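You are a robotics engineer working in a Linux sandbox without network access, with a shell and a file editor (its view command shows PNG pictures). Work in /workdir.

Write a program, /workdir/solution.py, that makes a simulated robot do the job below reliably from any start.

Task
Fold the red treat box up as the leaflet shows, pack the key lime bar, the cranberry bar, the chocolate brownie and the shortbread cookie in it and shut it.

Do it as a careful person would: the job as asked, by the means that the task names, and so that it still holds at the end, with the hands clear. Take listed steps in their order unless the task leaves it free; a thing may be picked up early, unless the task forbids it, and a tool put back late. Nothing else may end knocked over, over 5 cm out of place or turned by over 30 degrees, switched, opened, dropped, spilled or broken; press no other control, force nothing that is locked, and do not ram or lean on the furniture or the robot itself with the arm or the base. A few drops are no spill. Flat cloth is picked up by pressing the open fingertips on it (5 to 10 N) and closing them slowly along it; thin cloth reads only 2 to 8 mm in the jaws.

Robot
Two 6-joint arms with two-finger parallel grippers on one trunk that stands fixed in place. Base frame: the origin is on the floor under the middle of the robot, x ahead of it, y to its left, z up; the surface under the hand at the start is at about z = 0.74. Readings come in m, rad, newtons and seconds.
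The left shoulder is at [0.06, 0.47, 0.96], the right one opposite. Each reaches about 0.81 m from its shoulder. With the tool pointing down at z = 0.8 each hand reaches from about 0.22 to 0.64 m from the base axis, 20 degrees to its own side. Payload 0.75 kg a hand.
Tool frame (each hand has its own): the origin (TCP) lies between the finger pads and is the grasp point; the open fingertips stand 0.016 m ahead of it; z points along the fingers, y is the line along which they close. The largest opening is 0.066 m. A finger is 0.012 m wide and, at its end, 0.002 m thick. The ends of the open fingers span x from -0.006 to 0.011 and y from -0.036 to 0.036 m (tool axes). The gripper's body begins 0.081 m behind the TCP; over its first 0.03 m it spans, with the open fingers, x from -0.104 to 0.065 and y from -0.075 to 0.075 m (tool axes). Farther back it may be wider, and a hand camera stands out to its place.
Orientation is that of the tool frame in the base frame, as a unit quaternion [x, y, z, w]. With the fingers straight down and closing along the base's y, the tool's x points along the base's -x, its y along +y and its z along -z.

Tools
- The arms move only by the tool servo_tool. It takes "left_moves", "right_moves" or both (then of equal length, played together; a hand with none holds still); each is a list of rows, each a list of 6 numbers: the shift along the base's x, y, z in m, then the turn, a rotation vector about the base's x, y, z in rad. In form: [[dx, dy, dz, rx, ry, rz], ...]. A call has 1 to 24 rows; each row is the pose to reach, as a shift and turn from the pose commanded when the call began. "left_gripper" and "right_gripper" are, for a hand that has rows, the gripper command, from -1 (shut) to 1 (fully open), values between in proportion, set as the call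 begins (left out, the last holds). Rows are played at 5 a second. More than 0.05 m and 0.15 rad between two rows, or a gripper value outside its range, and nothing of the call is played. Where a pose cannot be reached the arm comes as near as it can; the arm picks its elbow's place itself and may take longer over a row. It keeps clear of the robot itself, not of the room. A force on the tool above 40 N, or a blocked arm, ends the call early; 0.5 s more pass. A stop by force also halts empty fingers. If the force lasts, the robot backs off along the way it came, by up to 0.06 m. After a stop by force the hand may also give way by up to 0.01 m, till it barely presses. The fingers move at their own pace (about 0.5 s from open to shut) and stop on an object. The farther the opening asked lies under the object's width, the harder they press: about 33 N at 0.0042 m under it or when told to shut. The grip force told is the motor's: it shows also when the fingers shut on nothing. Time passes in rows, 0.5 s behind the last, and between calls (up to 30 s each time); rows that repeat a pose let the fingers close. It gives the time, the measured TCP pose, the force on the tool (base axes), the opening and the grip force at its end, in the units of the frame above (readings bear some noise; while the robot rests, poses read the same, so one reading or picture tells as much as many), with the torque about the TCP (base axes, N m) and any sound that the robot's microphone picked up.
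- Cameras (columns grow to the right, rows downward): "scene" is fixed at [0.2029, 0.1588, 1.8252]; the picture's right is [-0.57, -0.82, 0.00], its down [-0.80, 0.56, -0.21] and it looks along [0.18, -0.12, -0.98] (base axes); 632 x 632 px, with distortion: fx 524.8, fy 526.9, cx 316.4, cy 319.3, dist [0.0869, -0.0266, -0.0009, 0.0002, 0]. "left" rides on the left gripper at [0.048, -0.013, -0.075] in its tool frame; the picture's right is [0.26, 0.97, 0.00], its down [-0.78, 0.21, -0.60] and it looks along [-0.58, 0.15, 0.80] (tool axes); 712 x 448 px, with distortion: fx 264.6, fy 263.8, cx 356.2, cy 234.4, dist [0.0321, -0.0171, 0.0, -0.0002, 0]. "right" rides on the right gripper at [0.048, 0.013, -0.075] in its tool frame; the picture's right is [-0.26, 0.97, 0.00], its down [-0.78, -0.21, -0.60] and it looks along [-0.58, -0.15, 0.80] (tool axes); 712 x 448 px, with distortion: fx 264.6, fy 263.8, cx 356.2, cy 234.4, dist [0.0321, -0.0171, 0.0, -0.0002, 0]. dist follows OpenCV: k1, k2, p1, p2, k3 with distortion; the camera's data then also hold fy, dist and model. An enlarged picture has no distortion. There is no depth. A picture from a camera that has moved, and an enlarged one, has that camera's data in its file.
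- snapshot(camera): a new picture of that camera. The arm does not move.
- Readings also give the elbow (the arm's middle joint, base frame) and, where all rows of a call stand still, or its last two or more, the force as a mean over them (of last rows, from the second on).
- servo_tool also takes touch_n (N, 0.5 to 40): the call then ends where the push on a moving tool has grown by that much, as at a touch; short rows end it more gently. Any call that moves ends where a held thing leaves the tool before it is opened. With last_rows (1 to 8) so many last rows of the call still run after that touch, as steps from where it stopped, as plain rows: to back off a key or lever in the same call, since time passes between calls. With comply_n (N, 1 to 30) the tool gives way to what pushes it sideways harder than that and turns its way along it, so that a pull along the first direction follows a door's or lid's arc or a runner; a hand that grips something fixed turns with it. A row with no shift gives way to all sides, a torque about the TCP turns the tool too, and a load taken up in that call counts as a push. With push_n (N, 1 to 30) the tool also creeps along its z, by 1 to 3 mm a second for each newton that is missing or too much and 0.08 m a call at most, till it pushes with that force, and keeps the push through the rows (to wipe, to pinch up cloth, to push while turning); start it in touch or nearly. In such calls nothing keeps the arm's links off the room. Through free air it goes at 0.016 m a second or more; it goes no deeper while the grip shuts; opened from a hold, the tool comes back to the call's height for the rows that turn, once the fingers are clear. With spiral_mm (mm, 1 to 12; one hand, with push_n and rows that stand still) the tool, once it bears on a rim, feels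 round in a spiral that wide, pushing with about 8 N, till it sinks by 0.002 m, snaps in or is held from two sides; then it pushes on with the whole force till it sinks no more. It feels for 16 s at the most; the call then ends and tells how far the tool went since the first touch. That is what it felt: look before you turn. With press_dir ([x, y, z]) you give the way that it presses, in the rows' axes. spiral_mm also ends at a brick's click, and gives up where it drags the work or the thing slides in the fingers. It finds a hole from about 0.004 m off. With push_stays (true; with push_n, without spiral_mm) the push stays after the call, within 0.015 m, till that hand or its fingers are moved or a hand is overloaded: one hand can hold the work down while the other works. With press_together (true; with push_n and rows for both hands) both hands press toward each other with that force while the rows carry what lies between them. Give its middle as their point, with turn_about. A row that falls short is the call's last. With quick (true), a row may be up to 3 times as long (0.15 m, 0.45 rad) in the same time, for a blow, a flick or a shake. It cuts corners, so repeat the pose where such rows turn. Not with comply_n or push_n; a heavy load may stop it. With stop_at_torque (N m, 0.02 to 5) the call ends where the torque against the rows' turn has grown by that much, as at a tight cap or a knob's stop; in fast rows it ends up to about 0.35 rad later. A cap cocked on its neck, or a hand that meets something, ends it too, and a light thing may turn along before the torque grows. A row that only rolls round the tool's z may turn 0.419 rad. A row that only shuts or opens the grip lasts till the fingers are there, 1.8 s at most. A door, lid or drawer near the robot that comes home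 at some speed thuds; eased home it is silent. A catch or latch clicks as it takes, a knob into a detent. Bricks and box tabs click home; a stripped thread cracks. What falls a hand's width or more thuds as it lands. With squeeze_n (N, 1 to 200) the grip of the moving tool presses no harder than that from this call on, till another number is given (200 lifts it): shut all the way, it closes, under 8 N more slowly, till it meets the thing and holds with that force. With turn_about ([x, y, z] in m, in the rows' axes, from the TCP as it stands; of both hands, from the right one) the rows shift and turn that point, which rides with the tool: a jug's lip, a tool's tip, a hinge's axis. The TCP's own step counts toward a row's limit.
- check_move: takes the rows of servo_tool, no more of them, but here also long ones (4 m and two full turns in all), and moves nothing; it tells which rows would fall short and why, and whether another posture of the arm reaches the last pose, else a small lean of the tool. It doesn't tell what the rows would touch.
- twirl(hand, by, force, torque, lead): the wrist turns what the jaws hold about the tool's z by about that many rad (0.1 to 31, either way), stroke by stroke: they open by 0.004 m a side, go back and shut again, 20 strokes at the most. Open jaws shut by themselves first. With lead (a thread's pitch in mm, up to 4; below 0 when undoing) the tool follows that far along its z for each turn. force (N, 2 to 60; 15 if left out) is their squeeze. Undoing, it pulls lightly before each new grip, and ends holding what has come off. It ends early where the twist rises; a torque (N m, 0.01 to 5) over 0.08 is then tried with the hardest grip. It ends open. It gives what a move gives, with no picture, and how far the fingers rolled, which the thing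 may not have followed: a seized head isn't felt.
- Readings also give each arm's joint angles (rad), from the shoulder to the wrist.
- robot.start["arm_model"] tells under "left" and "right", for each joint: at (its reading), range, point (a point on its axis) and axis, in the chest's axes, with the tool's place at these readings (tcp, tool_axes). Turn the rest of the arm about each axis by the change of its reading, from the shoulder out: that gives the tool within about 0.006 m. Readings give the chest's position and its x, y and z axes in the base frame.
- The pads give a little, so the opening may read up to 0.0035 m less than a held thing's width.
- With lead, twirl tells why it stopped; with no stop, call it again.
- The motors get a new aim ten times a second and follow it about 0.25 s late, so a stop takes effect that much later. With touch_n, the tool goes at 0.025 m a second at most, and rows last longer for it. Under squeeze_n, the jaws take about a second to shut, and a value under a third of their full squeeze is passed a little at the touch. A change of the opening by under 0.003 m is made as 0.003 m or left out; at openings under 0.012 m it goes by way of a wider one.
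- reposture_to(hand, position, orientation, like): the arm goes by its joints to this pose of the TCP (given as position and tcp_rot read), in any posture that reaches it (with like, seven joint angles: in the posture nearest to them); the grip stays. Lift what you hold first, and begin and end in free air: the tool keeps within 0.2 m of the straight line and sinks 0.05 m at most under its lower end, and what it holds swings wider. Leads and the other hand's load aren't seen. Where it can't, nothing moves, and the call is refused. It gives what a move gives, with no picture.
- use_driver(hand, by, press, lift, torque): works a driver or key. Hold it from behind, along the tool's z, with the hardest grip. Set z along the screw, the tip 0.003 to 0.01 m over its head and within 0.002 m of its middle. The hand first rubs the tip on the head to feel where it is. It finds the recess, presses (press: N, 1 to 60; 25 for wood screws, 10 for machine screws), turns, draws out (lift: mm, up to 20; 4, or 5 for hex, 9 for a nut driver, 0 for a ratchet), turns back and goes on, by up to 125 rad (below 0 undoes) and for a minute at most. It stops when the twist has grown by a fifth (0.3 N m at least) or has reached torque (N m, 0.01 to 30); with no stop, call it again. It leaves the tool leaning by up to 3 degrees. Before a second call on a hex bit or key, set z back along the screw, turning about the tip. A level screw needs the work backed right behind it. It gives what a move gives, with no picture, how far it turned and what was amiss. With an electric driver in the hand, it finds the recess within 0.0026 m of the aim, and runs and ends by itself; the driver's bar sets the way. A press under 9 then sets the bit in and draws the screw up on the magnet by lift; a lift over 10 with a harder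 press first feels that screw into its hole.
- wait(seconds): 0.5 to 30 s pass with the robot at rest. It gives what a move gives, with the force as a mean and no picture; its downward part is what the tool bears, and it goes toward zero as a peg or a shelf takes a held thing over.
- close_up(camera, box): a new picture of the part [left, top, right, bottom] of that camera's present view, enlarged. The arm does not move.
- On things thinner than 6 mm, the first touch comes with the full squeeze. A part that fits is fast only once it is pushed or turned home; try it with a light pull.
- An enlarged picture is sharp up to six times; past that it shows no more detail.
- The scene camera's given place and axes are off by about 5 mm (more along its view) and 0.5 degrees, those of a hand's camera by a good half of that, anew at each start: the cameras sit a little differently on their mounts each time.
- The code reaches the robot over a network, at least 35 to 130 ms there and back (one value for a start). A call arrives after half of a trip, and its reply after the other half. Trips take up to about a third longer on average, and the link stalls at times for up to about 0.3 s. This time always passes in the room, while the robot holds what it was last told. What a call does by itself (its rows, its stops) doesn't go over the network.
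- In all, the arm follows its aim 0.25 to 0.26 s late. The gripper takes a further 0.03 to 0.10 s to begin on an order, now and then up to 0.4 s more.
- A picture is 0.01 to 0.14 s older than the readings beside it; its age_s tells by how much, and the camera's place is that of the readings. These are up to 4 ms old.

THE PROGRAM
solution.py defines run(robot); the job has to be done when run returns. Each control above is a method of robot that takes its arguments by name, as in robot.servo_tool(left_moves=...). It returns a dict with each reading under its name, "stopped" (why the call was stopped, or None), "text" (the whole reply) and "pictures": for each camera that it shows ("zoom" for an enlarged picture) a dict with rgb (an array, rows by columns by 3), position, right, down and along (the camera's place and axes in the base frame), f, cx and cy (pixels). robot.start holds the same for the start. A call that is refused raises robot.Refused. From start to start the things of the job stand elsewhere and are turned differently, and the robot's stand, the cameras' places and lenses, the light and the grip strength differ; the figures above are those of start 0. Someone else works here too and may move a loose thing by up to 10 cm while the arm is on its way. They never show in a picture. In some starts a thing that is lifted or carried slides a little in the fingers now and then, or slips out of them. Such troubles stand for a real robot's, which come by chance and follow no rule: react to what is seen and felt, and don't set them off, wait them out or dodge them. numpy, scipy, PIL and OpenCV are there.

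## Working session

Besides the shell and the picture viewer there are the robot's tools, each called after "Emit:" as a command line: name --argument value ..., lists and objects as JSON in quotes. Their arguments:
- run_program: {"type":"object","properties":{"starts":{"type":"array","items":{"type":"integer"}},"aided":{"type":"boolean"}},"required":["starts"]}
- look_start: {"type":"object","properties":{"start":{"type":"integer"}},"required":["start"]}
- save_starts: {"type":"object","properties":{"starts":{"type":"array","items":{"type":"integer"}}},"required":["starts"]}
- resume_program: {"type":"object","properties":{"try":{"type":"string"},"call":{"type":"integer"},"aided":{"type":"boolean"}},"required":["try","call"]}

Start 0 reads:
clock: 0.0
left_position: [0.4567, 0.3889, 1.0303]
left_tcp_rot: [0.0, 1.0, 0.003, -0.01]
left_force: [0.0, -0.2, 0.1]
left_wrist_torque: [-0.01, -0.01, 0.02]
left_gripper_width: 0.0659
left_grip_force: 0.1
left_joint angles: [0.202, 0.171, 0.0, 1.452, 0.0, 1.539, 0.201]
left_elbow: [0.1671, 0.4481, 1.246]
right_position: [0.3494, -0.0392, 0.9995]
right_tcp_rot: [-0.004, 1.0, -0.01, -0.007]
right_force: [0.1, -0.3, -0.1]
right_wrist_torque: [0.0, -0.03, 0.01]
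right_gripper_width: 0.0659
right_grip_force: 0.0
right_joint angles: [0.979, 0.634, 0.0, 0.827, 0.002, 1.705, 0.972]
right_elbow: [0.1861, -0.283, 1.166]
chest position: [0.0, 0.0001, 0.96]
chest axes: [[1.0, 0.0, 0.0], [0.0, 1.0, 0.0], [0.0, 0.0, 1.0]]
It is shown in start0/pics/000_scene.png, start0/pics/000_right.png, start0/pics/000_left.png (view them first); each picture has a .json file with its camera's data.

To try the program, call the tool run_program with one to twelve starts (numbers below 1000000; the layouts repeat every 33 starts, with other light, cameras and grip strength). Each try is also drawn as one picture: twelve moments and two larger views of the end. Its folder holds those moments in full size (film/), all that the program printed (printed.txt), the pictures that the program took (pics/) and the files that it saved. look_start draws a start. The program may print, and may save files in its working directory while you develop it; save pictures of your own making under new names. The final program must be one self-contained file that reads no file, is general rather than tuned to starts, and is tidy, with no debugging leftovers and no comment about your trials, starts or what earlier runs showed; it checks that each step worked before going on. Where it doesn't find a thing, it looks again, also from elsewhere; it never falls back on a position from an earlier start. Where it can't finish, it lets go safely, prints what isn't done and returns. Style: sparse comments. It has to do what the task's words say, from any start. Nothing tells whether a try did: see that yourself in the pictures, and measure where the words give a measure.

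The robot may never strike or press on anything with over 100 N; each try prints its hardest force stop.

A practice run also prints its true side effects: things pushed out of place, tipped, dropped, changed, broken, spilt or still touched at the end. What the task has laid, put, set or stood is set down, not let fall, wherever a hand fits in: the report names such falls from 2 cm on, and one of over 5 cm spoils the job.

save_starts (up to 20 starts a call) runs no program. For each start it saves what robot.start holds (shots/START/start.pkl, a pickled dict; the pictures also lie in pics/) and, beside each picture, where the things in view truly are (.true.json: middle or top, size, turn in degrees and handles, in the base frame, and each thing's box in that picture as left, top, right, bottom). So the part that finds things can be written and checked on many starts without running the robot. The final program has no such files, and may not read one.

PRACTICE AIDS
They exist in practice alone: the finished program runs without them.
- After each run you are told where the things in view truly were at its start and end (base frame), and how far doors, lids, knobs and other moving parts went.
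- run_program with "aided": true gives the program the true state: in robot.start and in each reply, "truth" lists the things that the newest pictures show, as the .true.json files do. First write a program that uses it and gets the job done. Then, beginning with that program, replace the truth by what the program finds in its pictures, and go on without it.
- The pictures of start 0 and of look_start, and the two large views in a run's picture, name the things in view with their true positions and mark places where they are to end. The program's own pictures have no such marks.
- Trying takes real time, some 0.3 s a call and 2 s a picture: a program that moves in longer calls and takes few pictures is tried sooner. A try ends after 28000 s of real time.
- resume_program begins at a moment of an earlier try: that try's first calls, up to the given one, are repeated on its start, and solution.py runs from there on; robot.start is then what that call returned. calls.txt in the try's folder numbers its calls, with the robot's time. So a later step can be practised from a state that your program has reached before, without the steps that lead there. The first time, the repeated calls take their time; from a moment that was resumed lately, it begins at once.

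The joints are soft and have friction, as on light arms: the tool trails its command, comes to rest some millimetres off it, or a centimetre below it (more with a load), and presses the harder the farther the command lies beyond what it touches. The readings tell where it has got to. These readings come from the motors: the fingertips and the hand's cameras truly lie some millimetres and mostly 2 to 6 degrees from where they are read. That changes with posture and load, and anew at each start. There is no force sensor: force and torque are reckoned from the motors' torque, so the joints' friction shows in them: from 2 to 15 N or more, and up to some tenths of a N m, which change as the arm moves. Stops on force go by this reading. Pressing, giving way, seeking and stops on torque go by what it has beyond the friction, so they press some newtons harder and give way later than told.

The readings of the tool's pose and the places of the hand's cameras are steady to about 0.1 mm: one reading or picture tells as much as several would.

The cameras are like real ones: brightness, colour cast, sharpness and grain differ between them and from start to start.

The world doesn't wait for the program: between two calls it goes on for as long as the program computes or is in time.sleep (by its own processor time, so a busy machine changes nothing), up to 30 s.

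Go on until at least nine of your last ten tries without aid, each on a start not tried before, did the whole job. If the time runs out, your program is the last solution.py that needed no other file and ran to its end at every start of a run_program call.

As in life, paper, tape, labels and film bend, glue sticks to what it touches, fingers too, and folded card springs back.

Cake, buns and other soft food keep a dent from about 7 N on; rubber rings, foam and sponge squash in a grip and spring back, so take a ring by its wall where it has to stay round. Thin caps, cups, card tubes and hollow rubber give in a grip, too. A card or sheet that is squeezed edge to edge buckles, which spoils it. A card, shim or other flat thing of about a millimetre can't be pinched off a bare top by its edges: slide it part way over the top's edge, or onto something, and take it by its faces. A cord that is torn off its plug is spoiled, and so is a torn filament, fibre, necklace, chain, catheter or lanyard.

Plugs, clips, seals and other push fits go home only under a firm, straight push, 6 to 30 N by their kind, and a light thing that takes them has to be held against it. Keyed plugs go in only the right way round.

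```bash
cd /workdir; ls -laR . | head -50; cat start0/pics/*.json; nproc; free -g
```

```text
.:
total 16
drwxr-xr-x  4 agent agent 4096 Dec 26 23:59 .
drwxr-xr-x 22 root  root  4096 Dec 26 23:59 ..
drwxr-xr-x  2 agent agent 4096 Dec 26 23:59 pics
drwxr-xr-x  3 agent agent 4096 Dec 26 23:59 start0

./pics:
total 8
drwxr-xr-x 2 agent agent 4096 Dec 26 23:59 .
drwxr-xr-x 4 agent agent 4096 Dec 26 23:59 ..

./start0:
total 12
drwxr-xr-x 3 agent agent 4096 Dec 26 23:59 .
drwxr-xr-x 4 agent agent 4096 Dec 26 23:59 ..
drwxr-xr-x 2 agent agent 4096 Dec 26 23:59 pics

./start0/pics:
total 1432
drwxr-xr-x 2 agent agent   4096 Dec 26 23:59 .
drwxr-xr-x 3 agent agent   4096 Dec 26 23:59 ..
-rw-r--r-- 1 agent agent    272 Jan  1  1970 000_left.json
-rw-r--r-- 1 agent agent 406673 Jan  1  1970 000_left.png
-rw-r--r-- 1 agent agent    277 Jan  1  1970 000_right.json
-rw-r--r-- 1 agent agent 476085 Jan  1  1970 000_right.png
-rw-r--r-- 1 agent agent    277 Jan  1  1970 000_scene.json
-rw-r--r-- 1 agent agent 553880 Jan  1  1970 000_scene.png
{"position": [0.4095, 0.376, 1.1055], "right": [-0.2572, 0.9664, 0.0087], "down": [0.7868, 0.2041, 0.5825], "along": [0.561, 0.1567, -0.8128], "f": 264.6, "cx": 356.2, "cy": 234.4, "fy": 263.8, "dist": [0.0321, -0.0171, 0.0, -0.0002, 0], "model": "radial", "age_s": 0.115}{"position": [0.3017, -0.0271, 1.0745], "right": [0.2483, 0.9684, -0.0235], "down": [0.7856, -0.1872, 0.5898], "along": [0.5668, -0.1648, -0.8072], "f": 264.6, "cx": 356.2, "cy": 234.4, "fy": 263.8, "dist": [0.0321, -0.0171, 0.0, -0.0002, 0], "model": "radial", "age_s": 0.115}{"position": [0.2029, 0.1588, 1.8252], "right": [-0.5687, -0.8225, 0.0], "down": [-0.8037, 0.5556, -0.213], "along": [0.1752, -0.1211, -0.9771], "f": 524.8, "cx": 316.4, "cy": 319.3, "fy": 526.9, "dist": [0.0869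, -0.0266, -0.0009, 0.0002, 0], "model": "radial", "age_s": 0.111}2
               total        used        free      shared  buff/cache   available
Mem:               3           0           3           0           0           3
Swap:              0           0           0
```

View /workdir/start0/pics/000_scene.png

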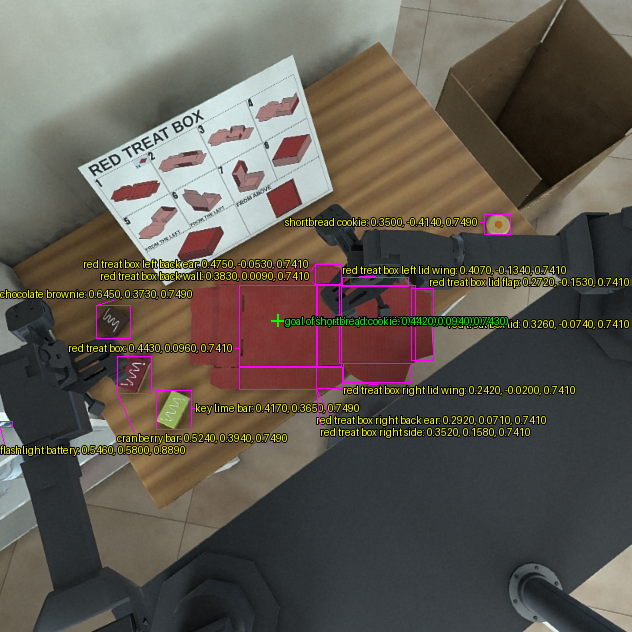

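View /workdir/start0/pics/000_right.png

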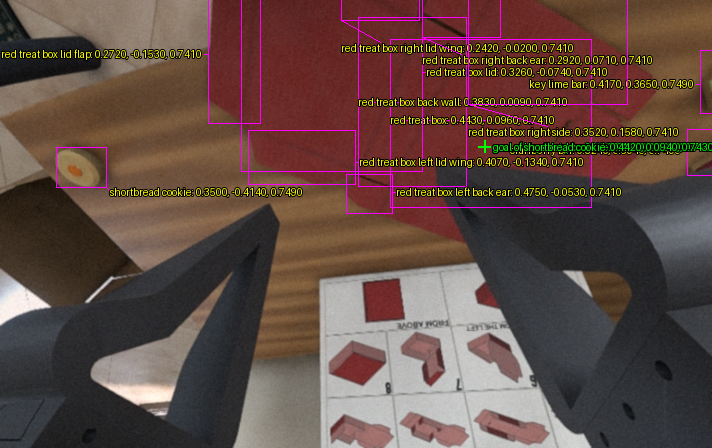

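View /workdir/start0/pics/000_left.png

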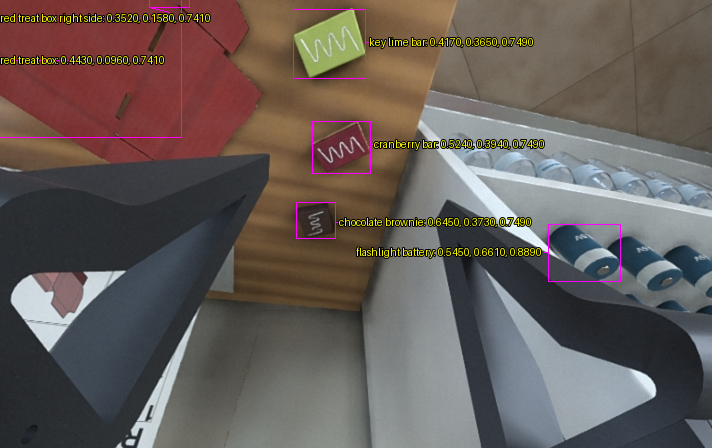

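Emit:
save_starts --starts '[0,1,2,3,4,5,6,7,8,9,10,11,12,13,14,15,16,17,18,19]'

```text
shots/0: start.pkl, pics/000_scene.true.json, pics/000_right.true.json, pics/000_left.true.json
shots/1: start.pkl, pics/000_scene.true.json, pics/000_right.true.json, pics/000_left.true.json
shots/2: start.pkl, pics/000_scene.true.json, pics/000_right.true.json, pics/000_left.true.json
shots/3: start.pkl, pics/000_scene.true.json, pics/000_right.true.json, pics/000_left.true.json
shots/4: start.pkl, pics/000_scene.true.json, pics/000_right.true.json, pics/000_left.true.json
shots/5: start.pkl, pics/000_scene.true.json, pics/000_right.true.json, pics/000_left.true.json
shots/6: start.pkl, pics/000_scene.true.json, pics/000_right.true.json, pics/000_left.true.json
shots/7: start.pkl, pics/000_scene.true.json, pics/000_right.true.json, pics/000_left.true.json
shots/8: start.pkl, pics/000_scene.true.json, pics/000_right.true.json, pics/000_left.true.json
shots/9: start.pkl, pics/000_scene.true.json, pics/000_right.true.json, pics/000_left.true.json
shots/10: start.pkl, pics/000_scene.true.json, pics/000_right.true.json, pics/000_left.true.json
shots/11: start.pkl, pics/000_scene.true.json, pics/000_right.true.json, pics/000_left.true.json
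shots/12: start.pkl, pics/000_scene.true.json, pics/000_right.true.json, pics/000_left.true.json
shots/13: start.pkl, pics/000_scene.true.json, pics/000_right.true.json, pics/000_left.true.json
shots/14: start.pkl, pics/000_scene.true.json, pics/000_right.true.json, pics/000_left.true.json
shots/15: start.pkl, pics/000_scene.true.json, pics/000_right.true.json, pics/000_left.true.json
shots/16: start.pkl, pics/000_scene.true.json, pics/000_right.true.json, pics/000_left.true.json
shots/17: start.pkl, pics/000_scene.true.json, pics/000_right.true.json, pics/000_left.true.json
shots/18: start.pkl, pics/000_scene.true.json, pics/000_right.true.json, pics/000_left.true.json
shots/19: start.pkl, pics/000_scene.true.json, pics/000_right.true.json, pics/000_left.true.json
```

```bash
cd /workdir; cat > solution.py <<'EOF'
import numpy as np
from PIL import Image
def run(robot):
    s = robot.start
    print({k:(v if k not in ('pictures',) else list(v)) for k,v in s.items()})
    for i,box in enumerate([[70,50,340,290],[80,140,180,240],[140,115,240,215],[200,80,310,190],[110,190,240,290],[170,150,280,260],[230,120,335,230],[180,250,450,410],[180,270,280,400]]):
        r = robot.close_up(camera='scene', box=box)
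        print(r['text'])
        print({k:v for k,v in r['pictures']['zoom'].items() if k!='rgb'}, r['pictures']['zoom']['rgb'].shape)
EOF
```

```text
(no output)
```

Emit:
run_program --starts '[0]' --aided true

```text
start 0: the program ran to its end; ended at 1 s after 9 calls; force stops 0; side effects: none; picture: runs/002_start0/film.png
truly, at the start (base frame, m): red treat box middle [0.443, 0.096, 0.741], turned 146.0 degrees; key lime bar middle [0.417, 0.365, 0.749], turned 121.0 degrees; red treat box inside top [0.442, 0.094, 0.743], turned 146.0 degrees; cranberry bar middle [0.524, 0.394, 0.749], turned 125.0 degrees; chocolate brownie middle [0.645, 0.373, 0.749], turned 21.0 degrees; shortbread cookie middle [0.35, -0.414, 0.749], turned 43.0 degrees; flashlight battery middle [0.546, 0.58, 0.889], turned -90.0 degrees; red treat box lid middle [0.326, -0.074, 0.741], turned to -0.0 degrees (shut 90.0, open 0.0); red treat box back wall middle [0.383, 0.009, 0.741], turned to -0.0 degrees (shut 90.0, open 0.0); red treat box right lid wing middle [0.242, -0.02, 0.741], turned to 0.0 degrees (shut 90.0, open 0.0); red treat box left lid wing middle [0.407, -0.134, 0.741], turned to 0.0 degrees (shut 90.0, open 0.0); red treat box right back ear middle [0.292, 0.071, 0.741], turned to 0.0 degrees (shut 90.0, open 0.0); red treat box left back ear middle [0.475, -0.053, 0.741], turned to 0.0 degrees (shut 90.0, open 0.0); red treat box lid flap middle [0.272, -0.153, 0.741], turned to 0.0 degrees (shut 90.0, open 0.0); flashlight battery middle [0.545, 0.661, 0.889], turned -90.0 degrees; red treat box right side middle [0.352, 0.158, 0.741], turned to 0.0 degrees (shut 90.0, open 0.0)
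truly, at the end (base frame, m): red treat box middle [0.443, 0.096, 0.741], turned 146.0 degrees; key lime bar middle [0.417, 0.365, 0.749], turned 121.0 degrees; red treat box inside top [0.442, 0.094, 0.743], turned 146.0 degrees; cranberry bar middle [0.524, 0.394, 0.749], turned 125.0 degrees; chocolate brownie middle [0.645, 0.373, 0.749], turned 21.0 degrees; shortbread cookie middle [0.35, -0.414, 0.749], turned 43.0 degrees; flashlight battery middle [0.546, 0.58, 0.889], turned -90.0 degrees; red treat box lid middle [0.326, -0.074, 0.741], turned to -0.0 degrees (shut 90.0, open 0.0); red treat box back wall middle [0.383, 0.009, 0.741], turned to -0.0 degrees (shut 90.0, open 0.0); red treat box right lid wing middle [0.242, -0.02, 0.741], turned to 0.0 degrees (shut 90.0, open 0.0); red treat box left lid wing middle [0.407, -0.134, 0.741], turned to 0.0 degrees (shut 90.0, open 0.0); red treat box right back ear middle [0.292, 0.071, 0.741], turned to 0.0 degrees (shut 90.0, open 0.0); red treat box left back ear middle [0.475, -0.053, 0.741], turned to 0.0 degrees (shut 90.0, open 0.0); red treat box lid flap middle [0.272, -0.153, 0.741], turned to 0.0 degrees (shut 90.0, open 0.0); flashlight battery middle [0.545, 0.661, 0.889], turned -90.0 degrees; red treat box right side middle [0.352, 0.158, 0.741], turned to 0.0 degrees (shut 90.0, open 0.0)
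truly, parts that move: red treat box lid turns from 90 (shut) to 0 (open) degrees: -0 at the start, -0 to -0 on the way, -0 at the end; red treat box back wall turns from 90 (shut) to 0 (open) degrees: -0 at the start, -0 to -0 on the way, -0 at the end; red treat box right lid wing turns from 90 (shut) to 0 (open) degrees: 0 at the start, 0 to 0 on the way, 0 at the end; red treat box left lid wing turns from 90 (shut) to 0 (open) degrees: 0 at the start, 0 to 0 on the way, 0 at the end; red treat box right back ear turns from 90 (shut) to 0 (open) degrees: 0 at the start, 0 to 0 on the way, 0 at the end; red treat box left back ear turns from 90 (shut) to 0 (open) degrees: 0 at the start, 0 to 0 on the way, 0 at the end; red treat box lid flap turns from 90 (shut) to 0 (open) degrees: 0 at the start, 0 to 0 on the way, 0 at the end; red treat box right side turns from 90 (shut) to 0 (open) degrees: 0 at the start, 0 to 0 on the way, 0 at the end
  0.5556, -0.213 ]), 'along': array([ 0.1752, -0.1211, -0.9771]), 'f': 1247.9, 'cx': 575.8, 'cy': 662.0, 'age_s': 0.11} (632, 632, 3)
6.42 times; it has an f, cx and cy of its own
{'position': array([0.2029, 0.1588, 1.8252]), 'right': array([-0.5687, -0.8225,  0.    ]), 'down': array([-0.8037,  0.5556, -0.213 ]), 'along': array([ 0.1752, -0.1211, -0.9771]), 'f': 3371.1, 'cx': 1493.3, 'cy': 1129.5, 'age_s': 0.12} (632, 632, 3)
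6.39 times; it has an f, cx and cy of its own
{'position': array([0.2029, 0.1588, 1.8252]), 'right': array([-0.5687, -0.8225,  0.    ]), 'down': array([-0.8037,  0.5556, -0.213 ]), 'along': array([ 0.1752, -0.1211, -0.9771]), 'f': 3355.0, 'cx': 1113.6, 'cy': 1284.6, 'age_s': 0.106} (632, 632, 3)
5.80 times; it has an f, cx and cy of its own
{'position': array([0.2029, 0.1588, 1.8252]), 'right': array([-0.5687, -0.8225,  0.    ]), 'down': array([-0.8037,  0.5556, -0.213 ]), 'along': array([ 0.1752, -0.1211, -0.9771]), 'f': 3043.9, 'cx': 668.7, 'cy': 1365.0, 'age_s': 0.126} (632, 632, 3)
4.94 times; it has an f, cx and cy of its own
{'position': array([0.2029, 0.1588, 1.8252]), 'right': array([-0.5687, -0.8225,  0.    ]), 'down': array([-0.8037,  0.5556, -0.213 ]), 'along': array([ 0.1752, -0.1211, -0.9771]), 'f': 2591.2, 'cx': 1006.3, 'cy': 702.5, 'age_s': 0.112} (632, 632, 3)
5.78 times; it has an f, cx and cy of its own
{'position': array([0.2029, 0.1588, 1.8252]), 'right': array([-0.5687, -0.8225,  0.    ]), 'down': array([-0.8037,  0.5556, -0.213 ]), 'along': array([ 0.1752, -0.1211, -0.9771]), 'f': 3035.1, 'cx': 840.3, 'cy': 968.2, 'age_s': 0.099} (632, 632, 3)
5.88 times; it has an f, cx and cy of its own
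{'position': array([0.2029, 0.1588, 1.8252]), 'right': array([-0.5687, -0.8225,  0.    ]), 'down': array([-0.8037,  0.5556, -0.213 ]), 'along': array([ 0.1752, -0.1211, -0.9771]), 'f': 3083.8, 'cx': 514.0, 'cy': 1151.6, 'age_s': 0.128} (632, 632, 3)
2.35 times; it has an f, cx and cy of its own
{'position': array([0.2029, 0.1588, 1.8252]), 'right': array([-0.5687, -0.8225,  0.    ]), 'down': array([-0.8037,  0.5556, -0.213 ]), 'along': array([ 0.1752, -0.1211, -0.9771]), 'f': 1235.1, 'cx': 319.3, 'cy': 290.8, 'age_s': 0.115} (632, 632, 3)
4.89 times; it has an f, cx and cy of its own
{'position': array([0.2029, 0.1588, 1.8252]), 'right': array([-0.5687, -0.8225,  0.    ]), 'down': array([-0.8037,  0.5556, -0.213 ]), 'along': array([ 0.1752, -0.1211, -0.9771]), 'f': 2566.1, 'cx': 736.4, 'cy': 239.7, 'age_s': 0.111} (632, 632, 3)
```

```bash
cd /workdir; ls -R runs | head -50; head -c 9000 runs/002_start0/printed.txt; cat shots/0/pics/000_scene.true.json
```

```text
runs:
002_start0

runs/002_start0:
calls.txt
film
film.png
pics
printed.txt
solution.py

runs/002_start0/film:
00_0s.png
01_0s.png
02_0s.png
03_0s.png
04_0s.png
05_0s.png
06_1s.png
07_1s.png
08_1s.png
09_1s.png
10_1s.png
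11_1s.png

runs/002_start0/pics:
000_left.json
000_left.png
000_right.json
000_right.png
000_scene.json
000_scene.png
001_zoom.json
001_zoom.png
002_zoom.json
002_zoom.png
003_zoom.json
003_zoom.png
004_zoom.json
004_zoom.png
005_zoom.json
005_zoom.png
006_zoom.json
006_zoom.png
007_zoom.json
007_zoom.png
008_zoom.json
008_zoom.png
009_zoom.json
009_zoom.png
{'stopped': None, 'text': 'clock: 0.0\nleft_position: [0.4567, 0.3889, 1.0303]\nleft_tcp_rot: [0.0, 1.0, 0.003, -0.01]\nleft_force: [0.0, -0.2, 0.1]\nleft_wrist_torque: [-0.01, -0.01, 0.02]\nleft_gripper_width: 0.0659\nleft_grip_force: 0.1\nleft_joint angles: [0.202, 0.171, 0.0, 1.452, 0.0, 1.539, 0.201]\nleft_elbow: [0.1671, 0.4481, 1.246]\nright_position: [0.3494, -0.0392, 0.9995]\nright_tcp_rot: [-0.004, 1.0, -0.01, -0.007]\nright_force: [0.1, -0.3, -0.1]\nright_wrist_torque: [0.0, -0.03, 0.01]\nright_gripper_width: 0.0659\nright_grip_force: 0.0\nright_joint angles: [0.979, 0.634, 0.0, 0.827, 0.002, 1.705, 0.972]\nright_elbow: [0.1861, -0.283, 1.166]\nchest position: [0.0, 0.0001, 0.96]\nchest axes: [[1.0, 0.0, 0.0], [0.0, 1.0, 0.0], [0.0, 0.0, 1.0]]', 'clock': 0.0, 'left_position': [0.4567, 0.3889, 1.0303], 'left_tcp_rot': [0.0, 1.0, 0.003, -0.01], 'left_force': [0.0, -0.2, 0.1], 'left_wrist_torque': [-0.01, -0.01, 0.02], 'left_gripper_width': 0.0659, 'left_grip_force': 0.1, 'left_joint angles': [0.202, 0.171, 0.0, 1.452, 0.0, 1.539, 0.201], 'left_elbow': [0.1671, 0.4481, 1.246], 'right_position': [0.3494, -0.0392, 0.9995], 'right_tcp_rot': [-0.004, 1.0, -0.01, -0.007], 'right_force': [0.1, -0.3, -0.1], 'right_wrist_torque': [0.0, -0.03, 0.01], 'right_gripper_width': 0.0659, 'right_grip_force': 0.0, 'right_joint angles': [0.979, 0.634, 0.0, 0.827, 0.002, 1.705, 0.972], 'right_elbow': [0.1861, -0.283, 1.166], 'chest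 position': [0.0, 0.0001, 0.96], 'chest axes': [[1.0, 0.0, 0.0], [0.0, 1.0, 0.0], [0.0, 0.0, 1.0]], 'truth': [{'name': 'red treat box', 'centre': [0.443, 0.096, 0.741], 'size': [0.173, 0.163, 0.003], 'yaw': 146.0, 'tilt': 0, 'foot_top_z': [0.74, 0.743]}, {'name': 'key lime bar', 'centre': [0.417, 0.365, 0.749], 'size': [0.066, 0.04, 0.019], 'yaw': 121.0, 'tilt': 0, 'foot_top_z': [0.74, 0.759]}, {'name': 'red treat box inside', 'top': [0.442, 0.094, 0.743], 'size': [0.146, 0.126], 'yaw': 146.0}, {'name': 'cranberry bar', 'centre': [0.524, 0.394, 0.749], 'size': [0.066, 0.04, 0.019], 'yaw': 125.0, 'tilt': 0, 'foot_top_z': [0.74, 0.759]}, {'name': 'chocolate brownie', 'centre': [0.645, 0.373, 0.749], 'size': [0.048, 0.048, 0.019], 'yaw': 21.0, 'tilt': 0, 'foot_top_z': [0.74, 0.759]}, {'name': 'shortbread cookie', 'centre': [0.35, -0.414, 0.749], 'size': [0.05, 0.05, 0.018], 'yaw': 43.0, 'tilt': 0, 'foot_top_z': [0.74, 0.758]}, {'name': 'flashlight battery', 'centre': [0.546, 0.58, 0.889], 'size': [0.033, 0.033, 0.058], 'yaw': -90.0, 'tilt': 0, 'foot_top_z': [0.86, 0.918]}, {'name': 'red treat box lid', 'centre': [0.326, -0.074, 0.741], 'moves': 'turns', 'axis': [-0.82, 0.57, 0.0], 'pivot': [0.37, -0.011, 0.741], 'now': -0.0, 'shut_open': [90.0, 0.0]}, {'name': 'red treat box back wall', 'centre': [0.383, 0.009, 0.741], 'moves': 'turns', 'axis': [-0.82, 0.57, 0.0], 'pivot': [0.397, 0.028, 0.741], 'now': -0.0, 'shut_open': [90.0, 0.0]}, {'name': 'red treat box right lid wing', 'centre': [0.242, -0.02, 0.741], 'handles': [[0.224, -0.021, 0.741]], 'moves': 'turns', 'axis': [0.57, 0.82, 0.0], 'pivot': [0.259, -0.028, 0.741], 'now': 0.0, 'shut_open': [90.0, 0.0]}, {'name': 'red treat box left lid wing', 'centre': [0.407, -0.134, 0.741], 'handles': [[0.412, -0.15, 0.741]], 'moves':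 'turns', 'axis': [-0.57, -0.82, 0.0], 'pivot': [0.394, -0.121, 0.741], 'now': 0.0, 'shut_open': [90.0, 0.0]}, {'name': 'red treat box right back ear', 'centre': [0.292, 0.071, 0.741], 'handles': [[0.284, 0.052, 0.741]], 'moves': 'turns', 'axis': [-0.82, 0.57, 0.0], 'pivot': [0.307, 0.094, 0.741], 'now': 0.0, 'shut_open': [90.0, 0.0]}, {'name': 'red treat box left back ear', 'centre': [0.475, -0.053, 0.741], 'handles': [[0.455, -0.065, 0.741]], 'moves': 'turns', 'axis': [-0.82, 0.57, 0.0], 'pivot': [0.491, -0.032, 0.741], 'now': 0.0, 'shut_open': [90.0, 0.0]}, {'name': 'red treat box lid flap', 'centre': [0.272, -0.153, 0.741], 'handles': [[0.265, -0.164, 0.741]], 'moves': 'turns', 'axis': [-0.82, 0.57, 0.0], 'pivot': [0.283, -0.137, 0.741], 'now': 0.0, 'shut_open': [90.0, 0.0]}, {'name': 'flashlight battery', 'centre': [0.545, 0.661, 0.889], 'size': [0.033, 0.033, 0.058], 'yaw': -90.0, 'tilt': 0, 'foot_top_z': [0.86, 0.918]}, {'name': 'red treat box right side', 'centre': [0.352, 0.158, 0.741], 'moves': 'turns', 'axis': [0.57, 0.82, 0.0], 'pivot': [0.372, 0.145, 0.741], 'now': 0.0, 'shut_open': [90.0, 0.0]}], 'pictures': ['scene', 'right', 'left'], 'arm_model': {'left': {'at': [0.20228, 0.17034, 0.0, 1.45264, -0.00052, 1.53938, 0.20141], 'range': [[-3.05433, 3.05433], [-1.81514, 1.22173], [0.0, 0.0], [0.03491, 3.10669], [-3.05433, 3.05433], [-1.8326, 2.19911], [-3.05433, 3.05433]], 'point': [[0.06, 0.47, -0.048], [0.06, 0.47, 0.0], [0.06, 0.47, 0.0], [0.1673, 0.448, 0.2856], [0.3629, 0.4079, 0.2752], [0.4608, 0.3878, 0.2699], [0.4587, 0.3883, 0.1652]], 'axis': [[0.0, 0.0, -1.0], [0.2009, 0.9796, 0.0], [0.0, 0.0, 0.0], [0.2009, 0.9796, 0.0], [-0.9783, 0.2006, 0.0521], [0.2009, 0.9796, 0.0006], [0.0201, -0.0047, 0.9998]], 'slides': [False, False, False, False, False, False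, False], 'tcp': [0.4568, 0.3888, 0.0702], 'tool_axes': [[-0.9998, 0.0, 0.0193], [0.0, 1.0, 0.0047], [-0.0193, 0.0047, -0.9998]]}, 'right': {'at': [0.97913, 0.63408, 0.0, 0.82711, 0.00105, 1.70484, 0.97197], 'range': [[-3.05433, 3.05433], [-1.81514, 1.22173], [0.0, 0.0], [0.03491, 3.10669], [-3.05433, 3.05433], [-1.8326, 2.19911], [-3.05433, 3.05433]], 'point': [[0.06, -0.47, -0.0481], [0.06, -0.47, 0.0], [0.06, -0.47, 0.0], [0.1859, -0.2827, 0.2064], [0.2968, -0.1176, 0.2282], [0.3522, -0.0351, 0.2392], [0.3507, -0.0372, 0.1345]], 'axis': [[0.0, 0.0, 1.0], [-0.83, 0.5578, 0.0], [0.0, 0.0, 0.0], [-0.83, 0.5578, 0.0], [0.5544, 0.825, 0.1093], [-0.8301, 0.5577, 0.0011], [-0.0146, -0.0198, -0.9997]], 'slides': [False, False, False, False, False, False, False], 'tcp': [0.3494, -0.0391, 0.0395], 'tool_axes': [[-0.9999, -0.0064, 0.014], [-0.0067, 0.9998, -0.0197], [-0.0138, -0.0198, -0.9997]]}}}
2.38 times; it has an f, cx and cy of its own
{'position': array([0.2029, 0.1588, 1.8252]), 'right': array([-0.5687, -0.8225,  0.    ]), 'down': array([-0.8037,  0.5556, -0.213 ]), 'along': array([ 0.1752, -0.1211, -0.9771]), 'f': 1247.9, 'cx': 575.8, 'cy': 662.0, 'age_s': 0.11} (632, 632, 3)
6.42 times; it has an f, cx and cy of its own
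{'position': array([0.2029, 0.1588, 1.8252]), 'right': array([-0.5687, -0.8225,  0.    ]), 'down': array([-0.8037,  0.5556, -0.213 ]), 'along': array([ 0.1752, -0.1211, -0.9771]), 'f': 3371.1, 'cx': 1493.3, 'cy': 1129.5, 'age_s': 0.12} (632, 632, 3)
6.39 times; it has an f, cx and cy of its own
{'position': array([0.2029, 0.1588, 1.8252]), 'right': array([-0.5687, -0.8225,  0.    ]), 'down': array([-0.8037,  0.5556, -0.213 ]), 'along': array([ 0.1752, -0.1211, -0.9771]), 'f': 3355.0, 'cx': 1113.6, 'cy': 1284.6, 'age_s': 0.106} (632, 632, 3)
5.80 times; it has an f, cx and cy of its own
{'position': array([0.2029, 0.1588, 1.8252]), 'right': array([-0.5687, -0.8225,  0.    ]), 'down': array([-0.8037,  0.5556, -0.213 ]), 'along': array([ 0.1752, -0.1211, -0.9771]), 'f': 3043.9, 'cx': 668.7, 'cy': 1365.0, 'age_s': 0.126} (632, 632, 3)
4.94 times; it has an f, cx and cy of its own
{'position': array([0.2029, 0.1588, 1.8252]), 'right': array([-0.5687, -0.8225,  0.    ]), 'down': array([-0.8037,  0.5556, -0.213 ]), 'along': array([ 0.1752, -0.1211, -0.9771]), 'f': 2591.2, 'cx': 1006.3, 'cy': 702.5, 'age_s': 0.112} (632, 632, 3)
5.78 times; it has an f, cx and cy of its own
{'position': array([0.2029, 0.1588, 1.8252]), 'right': array([-0.5687, -0.8225,  0.    ]), 'down': array([-0.8037,  0.5556, -0.213 ]), 'along': array([ 0.1752, -0.1211, -0.9771]), 'f': 3035.1, 'cx': 840.3, 'cy': 968.2, 'age_s': 0.099} (632, 632, 3)
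5.88 times; it has an f, cx and cy of its own
{'position': array([0.2029, 0.1588, 1.8252]), 'right': array([-0.5687, -0.8225,  0.    ]), 'down': array([-0.8037,  0.5556, -0.213 ]), 'along': array([ 0.1752, -0.1211, -0.9771]), 'f': 3083.8, 'cx': 514.0, 'cy': 1151.6, 'age_s': 0.128} (632, 632, 3)
2.35 times; it has an f, cx and cy of its own
{'position': array([0.2029, 0.1588, 1.8252]), 'right': array([-0.5687, -0.8225,  0.    ]), 'down': array([-0.8037,  0.5556, -0.213 ]), 'along': array([ 0.1752, -0.1211, -0.9771]), 'f': 1235.1, 'cx': 319.3, 'cy': 290.8, 'age_s': 0.115} (632, 632, 3)
4.89 times; it has an f, cx and cy of its own
{'position': array([0.2029, 0.1588, 1.8252]), 'right': array([-0.5687, -0.8225,  0.    ]), 'down': array([-0.8037,  0.5556, -0.213 ]), 'along': array([ 0.1752, -0.1211, -0.9771]), 'f': 2566.1, 'cx': 736.4, 'cy': 239.7, 'age_s': 0.111} (632, 632, 3)
{"time_s": 0.0, "things": [{"name": "red treat box", "centre": [0.443, 0.096, 0.741], "size": [0.173, 0.163, 0.003], "yaw": 146.0, "tilt": 0, "foot_top_z": [0.74, 0.743], "box": [239, 285, 317, 367]}, {"name": "key lime bar", "centre": [0.417, 0.365, 0.749], "size": [0.066, 0.04, 0.019], "yaw": 121.0, "tilt": 0, "foot_top_z": [0.74, 0.759], "box": [156, 390, 191, 429]}, {"name": "red treat box inside", "top": [0.442, 0.094, 0.743], "size": [0.146, 0.126], "yaw": 146.0}, {"name": "cranberry bar", "centre": [0.524, 0.394, 0.749], "size": [0.066, 0.04, 0.019], "yaw": 125.0, "tilt": 0, "foot_top_z": [0.74, 0.759], "box": [117, 356, 151, 393]}, {"name": "chocolate brownie", "centre": [0.645, 0.373, 0.749], "size": [0.048, 0.048, 0.019], "yaw": 21.0, "tilt": 0, "foot_top_z": [0.74, 0.759], "box": [96, 305, 130, 338]}, {"name": "shortbread cookie", "centre": [0.35, -0.414, 0.749], "size": [0.05, 0.05, 0.018],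 "yaw": 43.0, "tilt": 0, "foot_top_z": [0.74, 0.758], "box": [484, 214, 510, 234]}, {"name": "flashlight battery", "centre": [0.546, 0.58, 0.889], "size": [0.033, 0.033, 0.058], "yaw": -90.0, "tilt": 0, "foot_top_z": [0.86, 0.918], "box": [-3, 421, 12, 427]}, {"name": "red treat box lid", "centre": [0.326, -0.074, 0.741], "moves": "turns", "axis": [-0.82, 0.57, 0.0], "pivot": [0.37, -0.011, 0.741], "now": -0.0, "shut_open": [90.0, 0.0], "box": [339, 285, 415, 363]}, {"name": "red treat box back wall", "centre": [0.383, 0.009, 0.741], "moves": "turns", "axis": [-0.82, 0.57, 0.0], "pivot": [0.397, 0.028, 0.741], "now": -0.0, "shut_open": [90.0, 0.0], "box": [316, 285, 341, 366]}, {"name": "red treat box right lid wing", "centre": [0.242, -0.02, 0.741], "handles": [[0.224, -0.021, 0.741]], "moves": "turns", "axis": [0.57, 0.82, 0.0], "pivot": [0.259, -0.028, 0.741], "now": 0.0, "shut_open": [90.0, 0.0], "box": [343, 363, 411, 382]}, {"name": "red treat box left lid wing", "centre": [0.407, -0.134, 0.741], "handles": [[0.412, -0.15, 0.741]], "moves": "turns", "axis": [-0.57, -0.82, 0.0], "pivot": [0.394, -0.121, 0.741], "now": 0.0, "shut_open": [90.0, 0.0], "box": [342, 277, 408, 286]}, {"name": "red treat box right back ear", "centre": [0.292, 0.071, 0.741], "handles": [[0.284, 0.052, 0.741]], "moves": "turns", "axis": [-0.82, 0.57, 0.0], "pivot": [0.307, 0.094, 0.741], "now": 0.0, "shut_open": [90.0, 0.0], "box": [316, 367, 342, 388]}, {"name": "red treat box left back ear", "centre": [0.475, -0.053, 0.741], "handles": [[0.455, -0.065, 0.741]], "moves": "turns", "axis": [-0.82, 0.57, 0.0], "pivot": [0.491, -0.032, 0.741], "now": 0.0, "shut_open": [90.0, 0.0], "box": [315, 264, 341, 284]}, {"name": "red treat box lid flap", "centre": [0.272, -0.153, 0.741], "handles": [[0.265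, -0.164, 0.741]], "moves": "turns", "axis": [-0.82, 0.57, 0.0], "pivot": [0.283, -0.137, 0.741], "now": 0.0, "shut_open": [90.0, 0.0], "box": [411, 288, 433, 360]}, {"name": "flashlight battery", "centre": [0.545, 0.661, 0.889], "size": [0.033, 0.033, 0.058], "yaw": -90.0, "tilt": 0, "foot_top_z": [0.86, 0.918]}, {"name": "red treat box right side", "centre": [0.352, 0.158, 0.741], "moves": "turns", "axis": [0.57, 0.82, 0.0], "pivot": [0.372, 0.145, 0.741], "now": 0.0, "shut_open": [90.0, 0.0], "box": [239, 366, 316, 389]}]}
```

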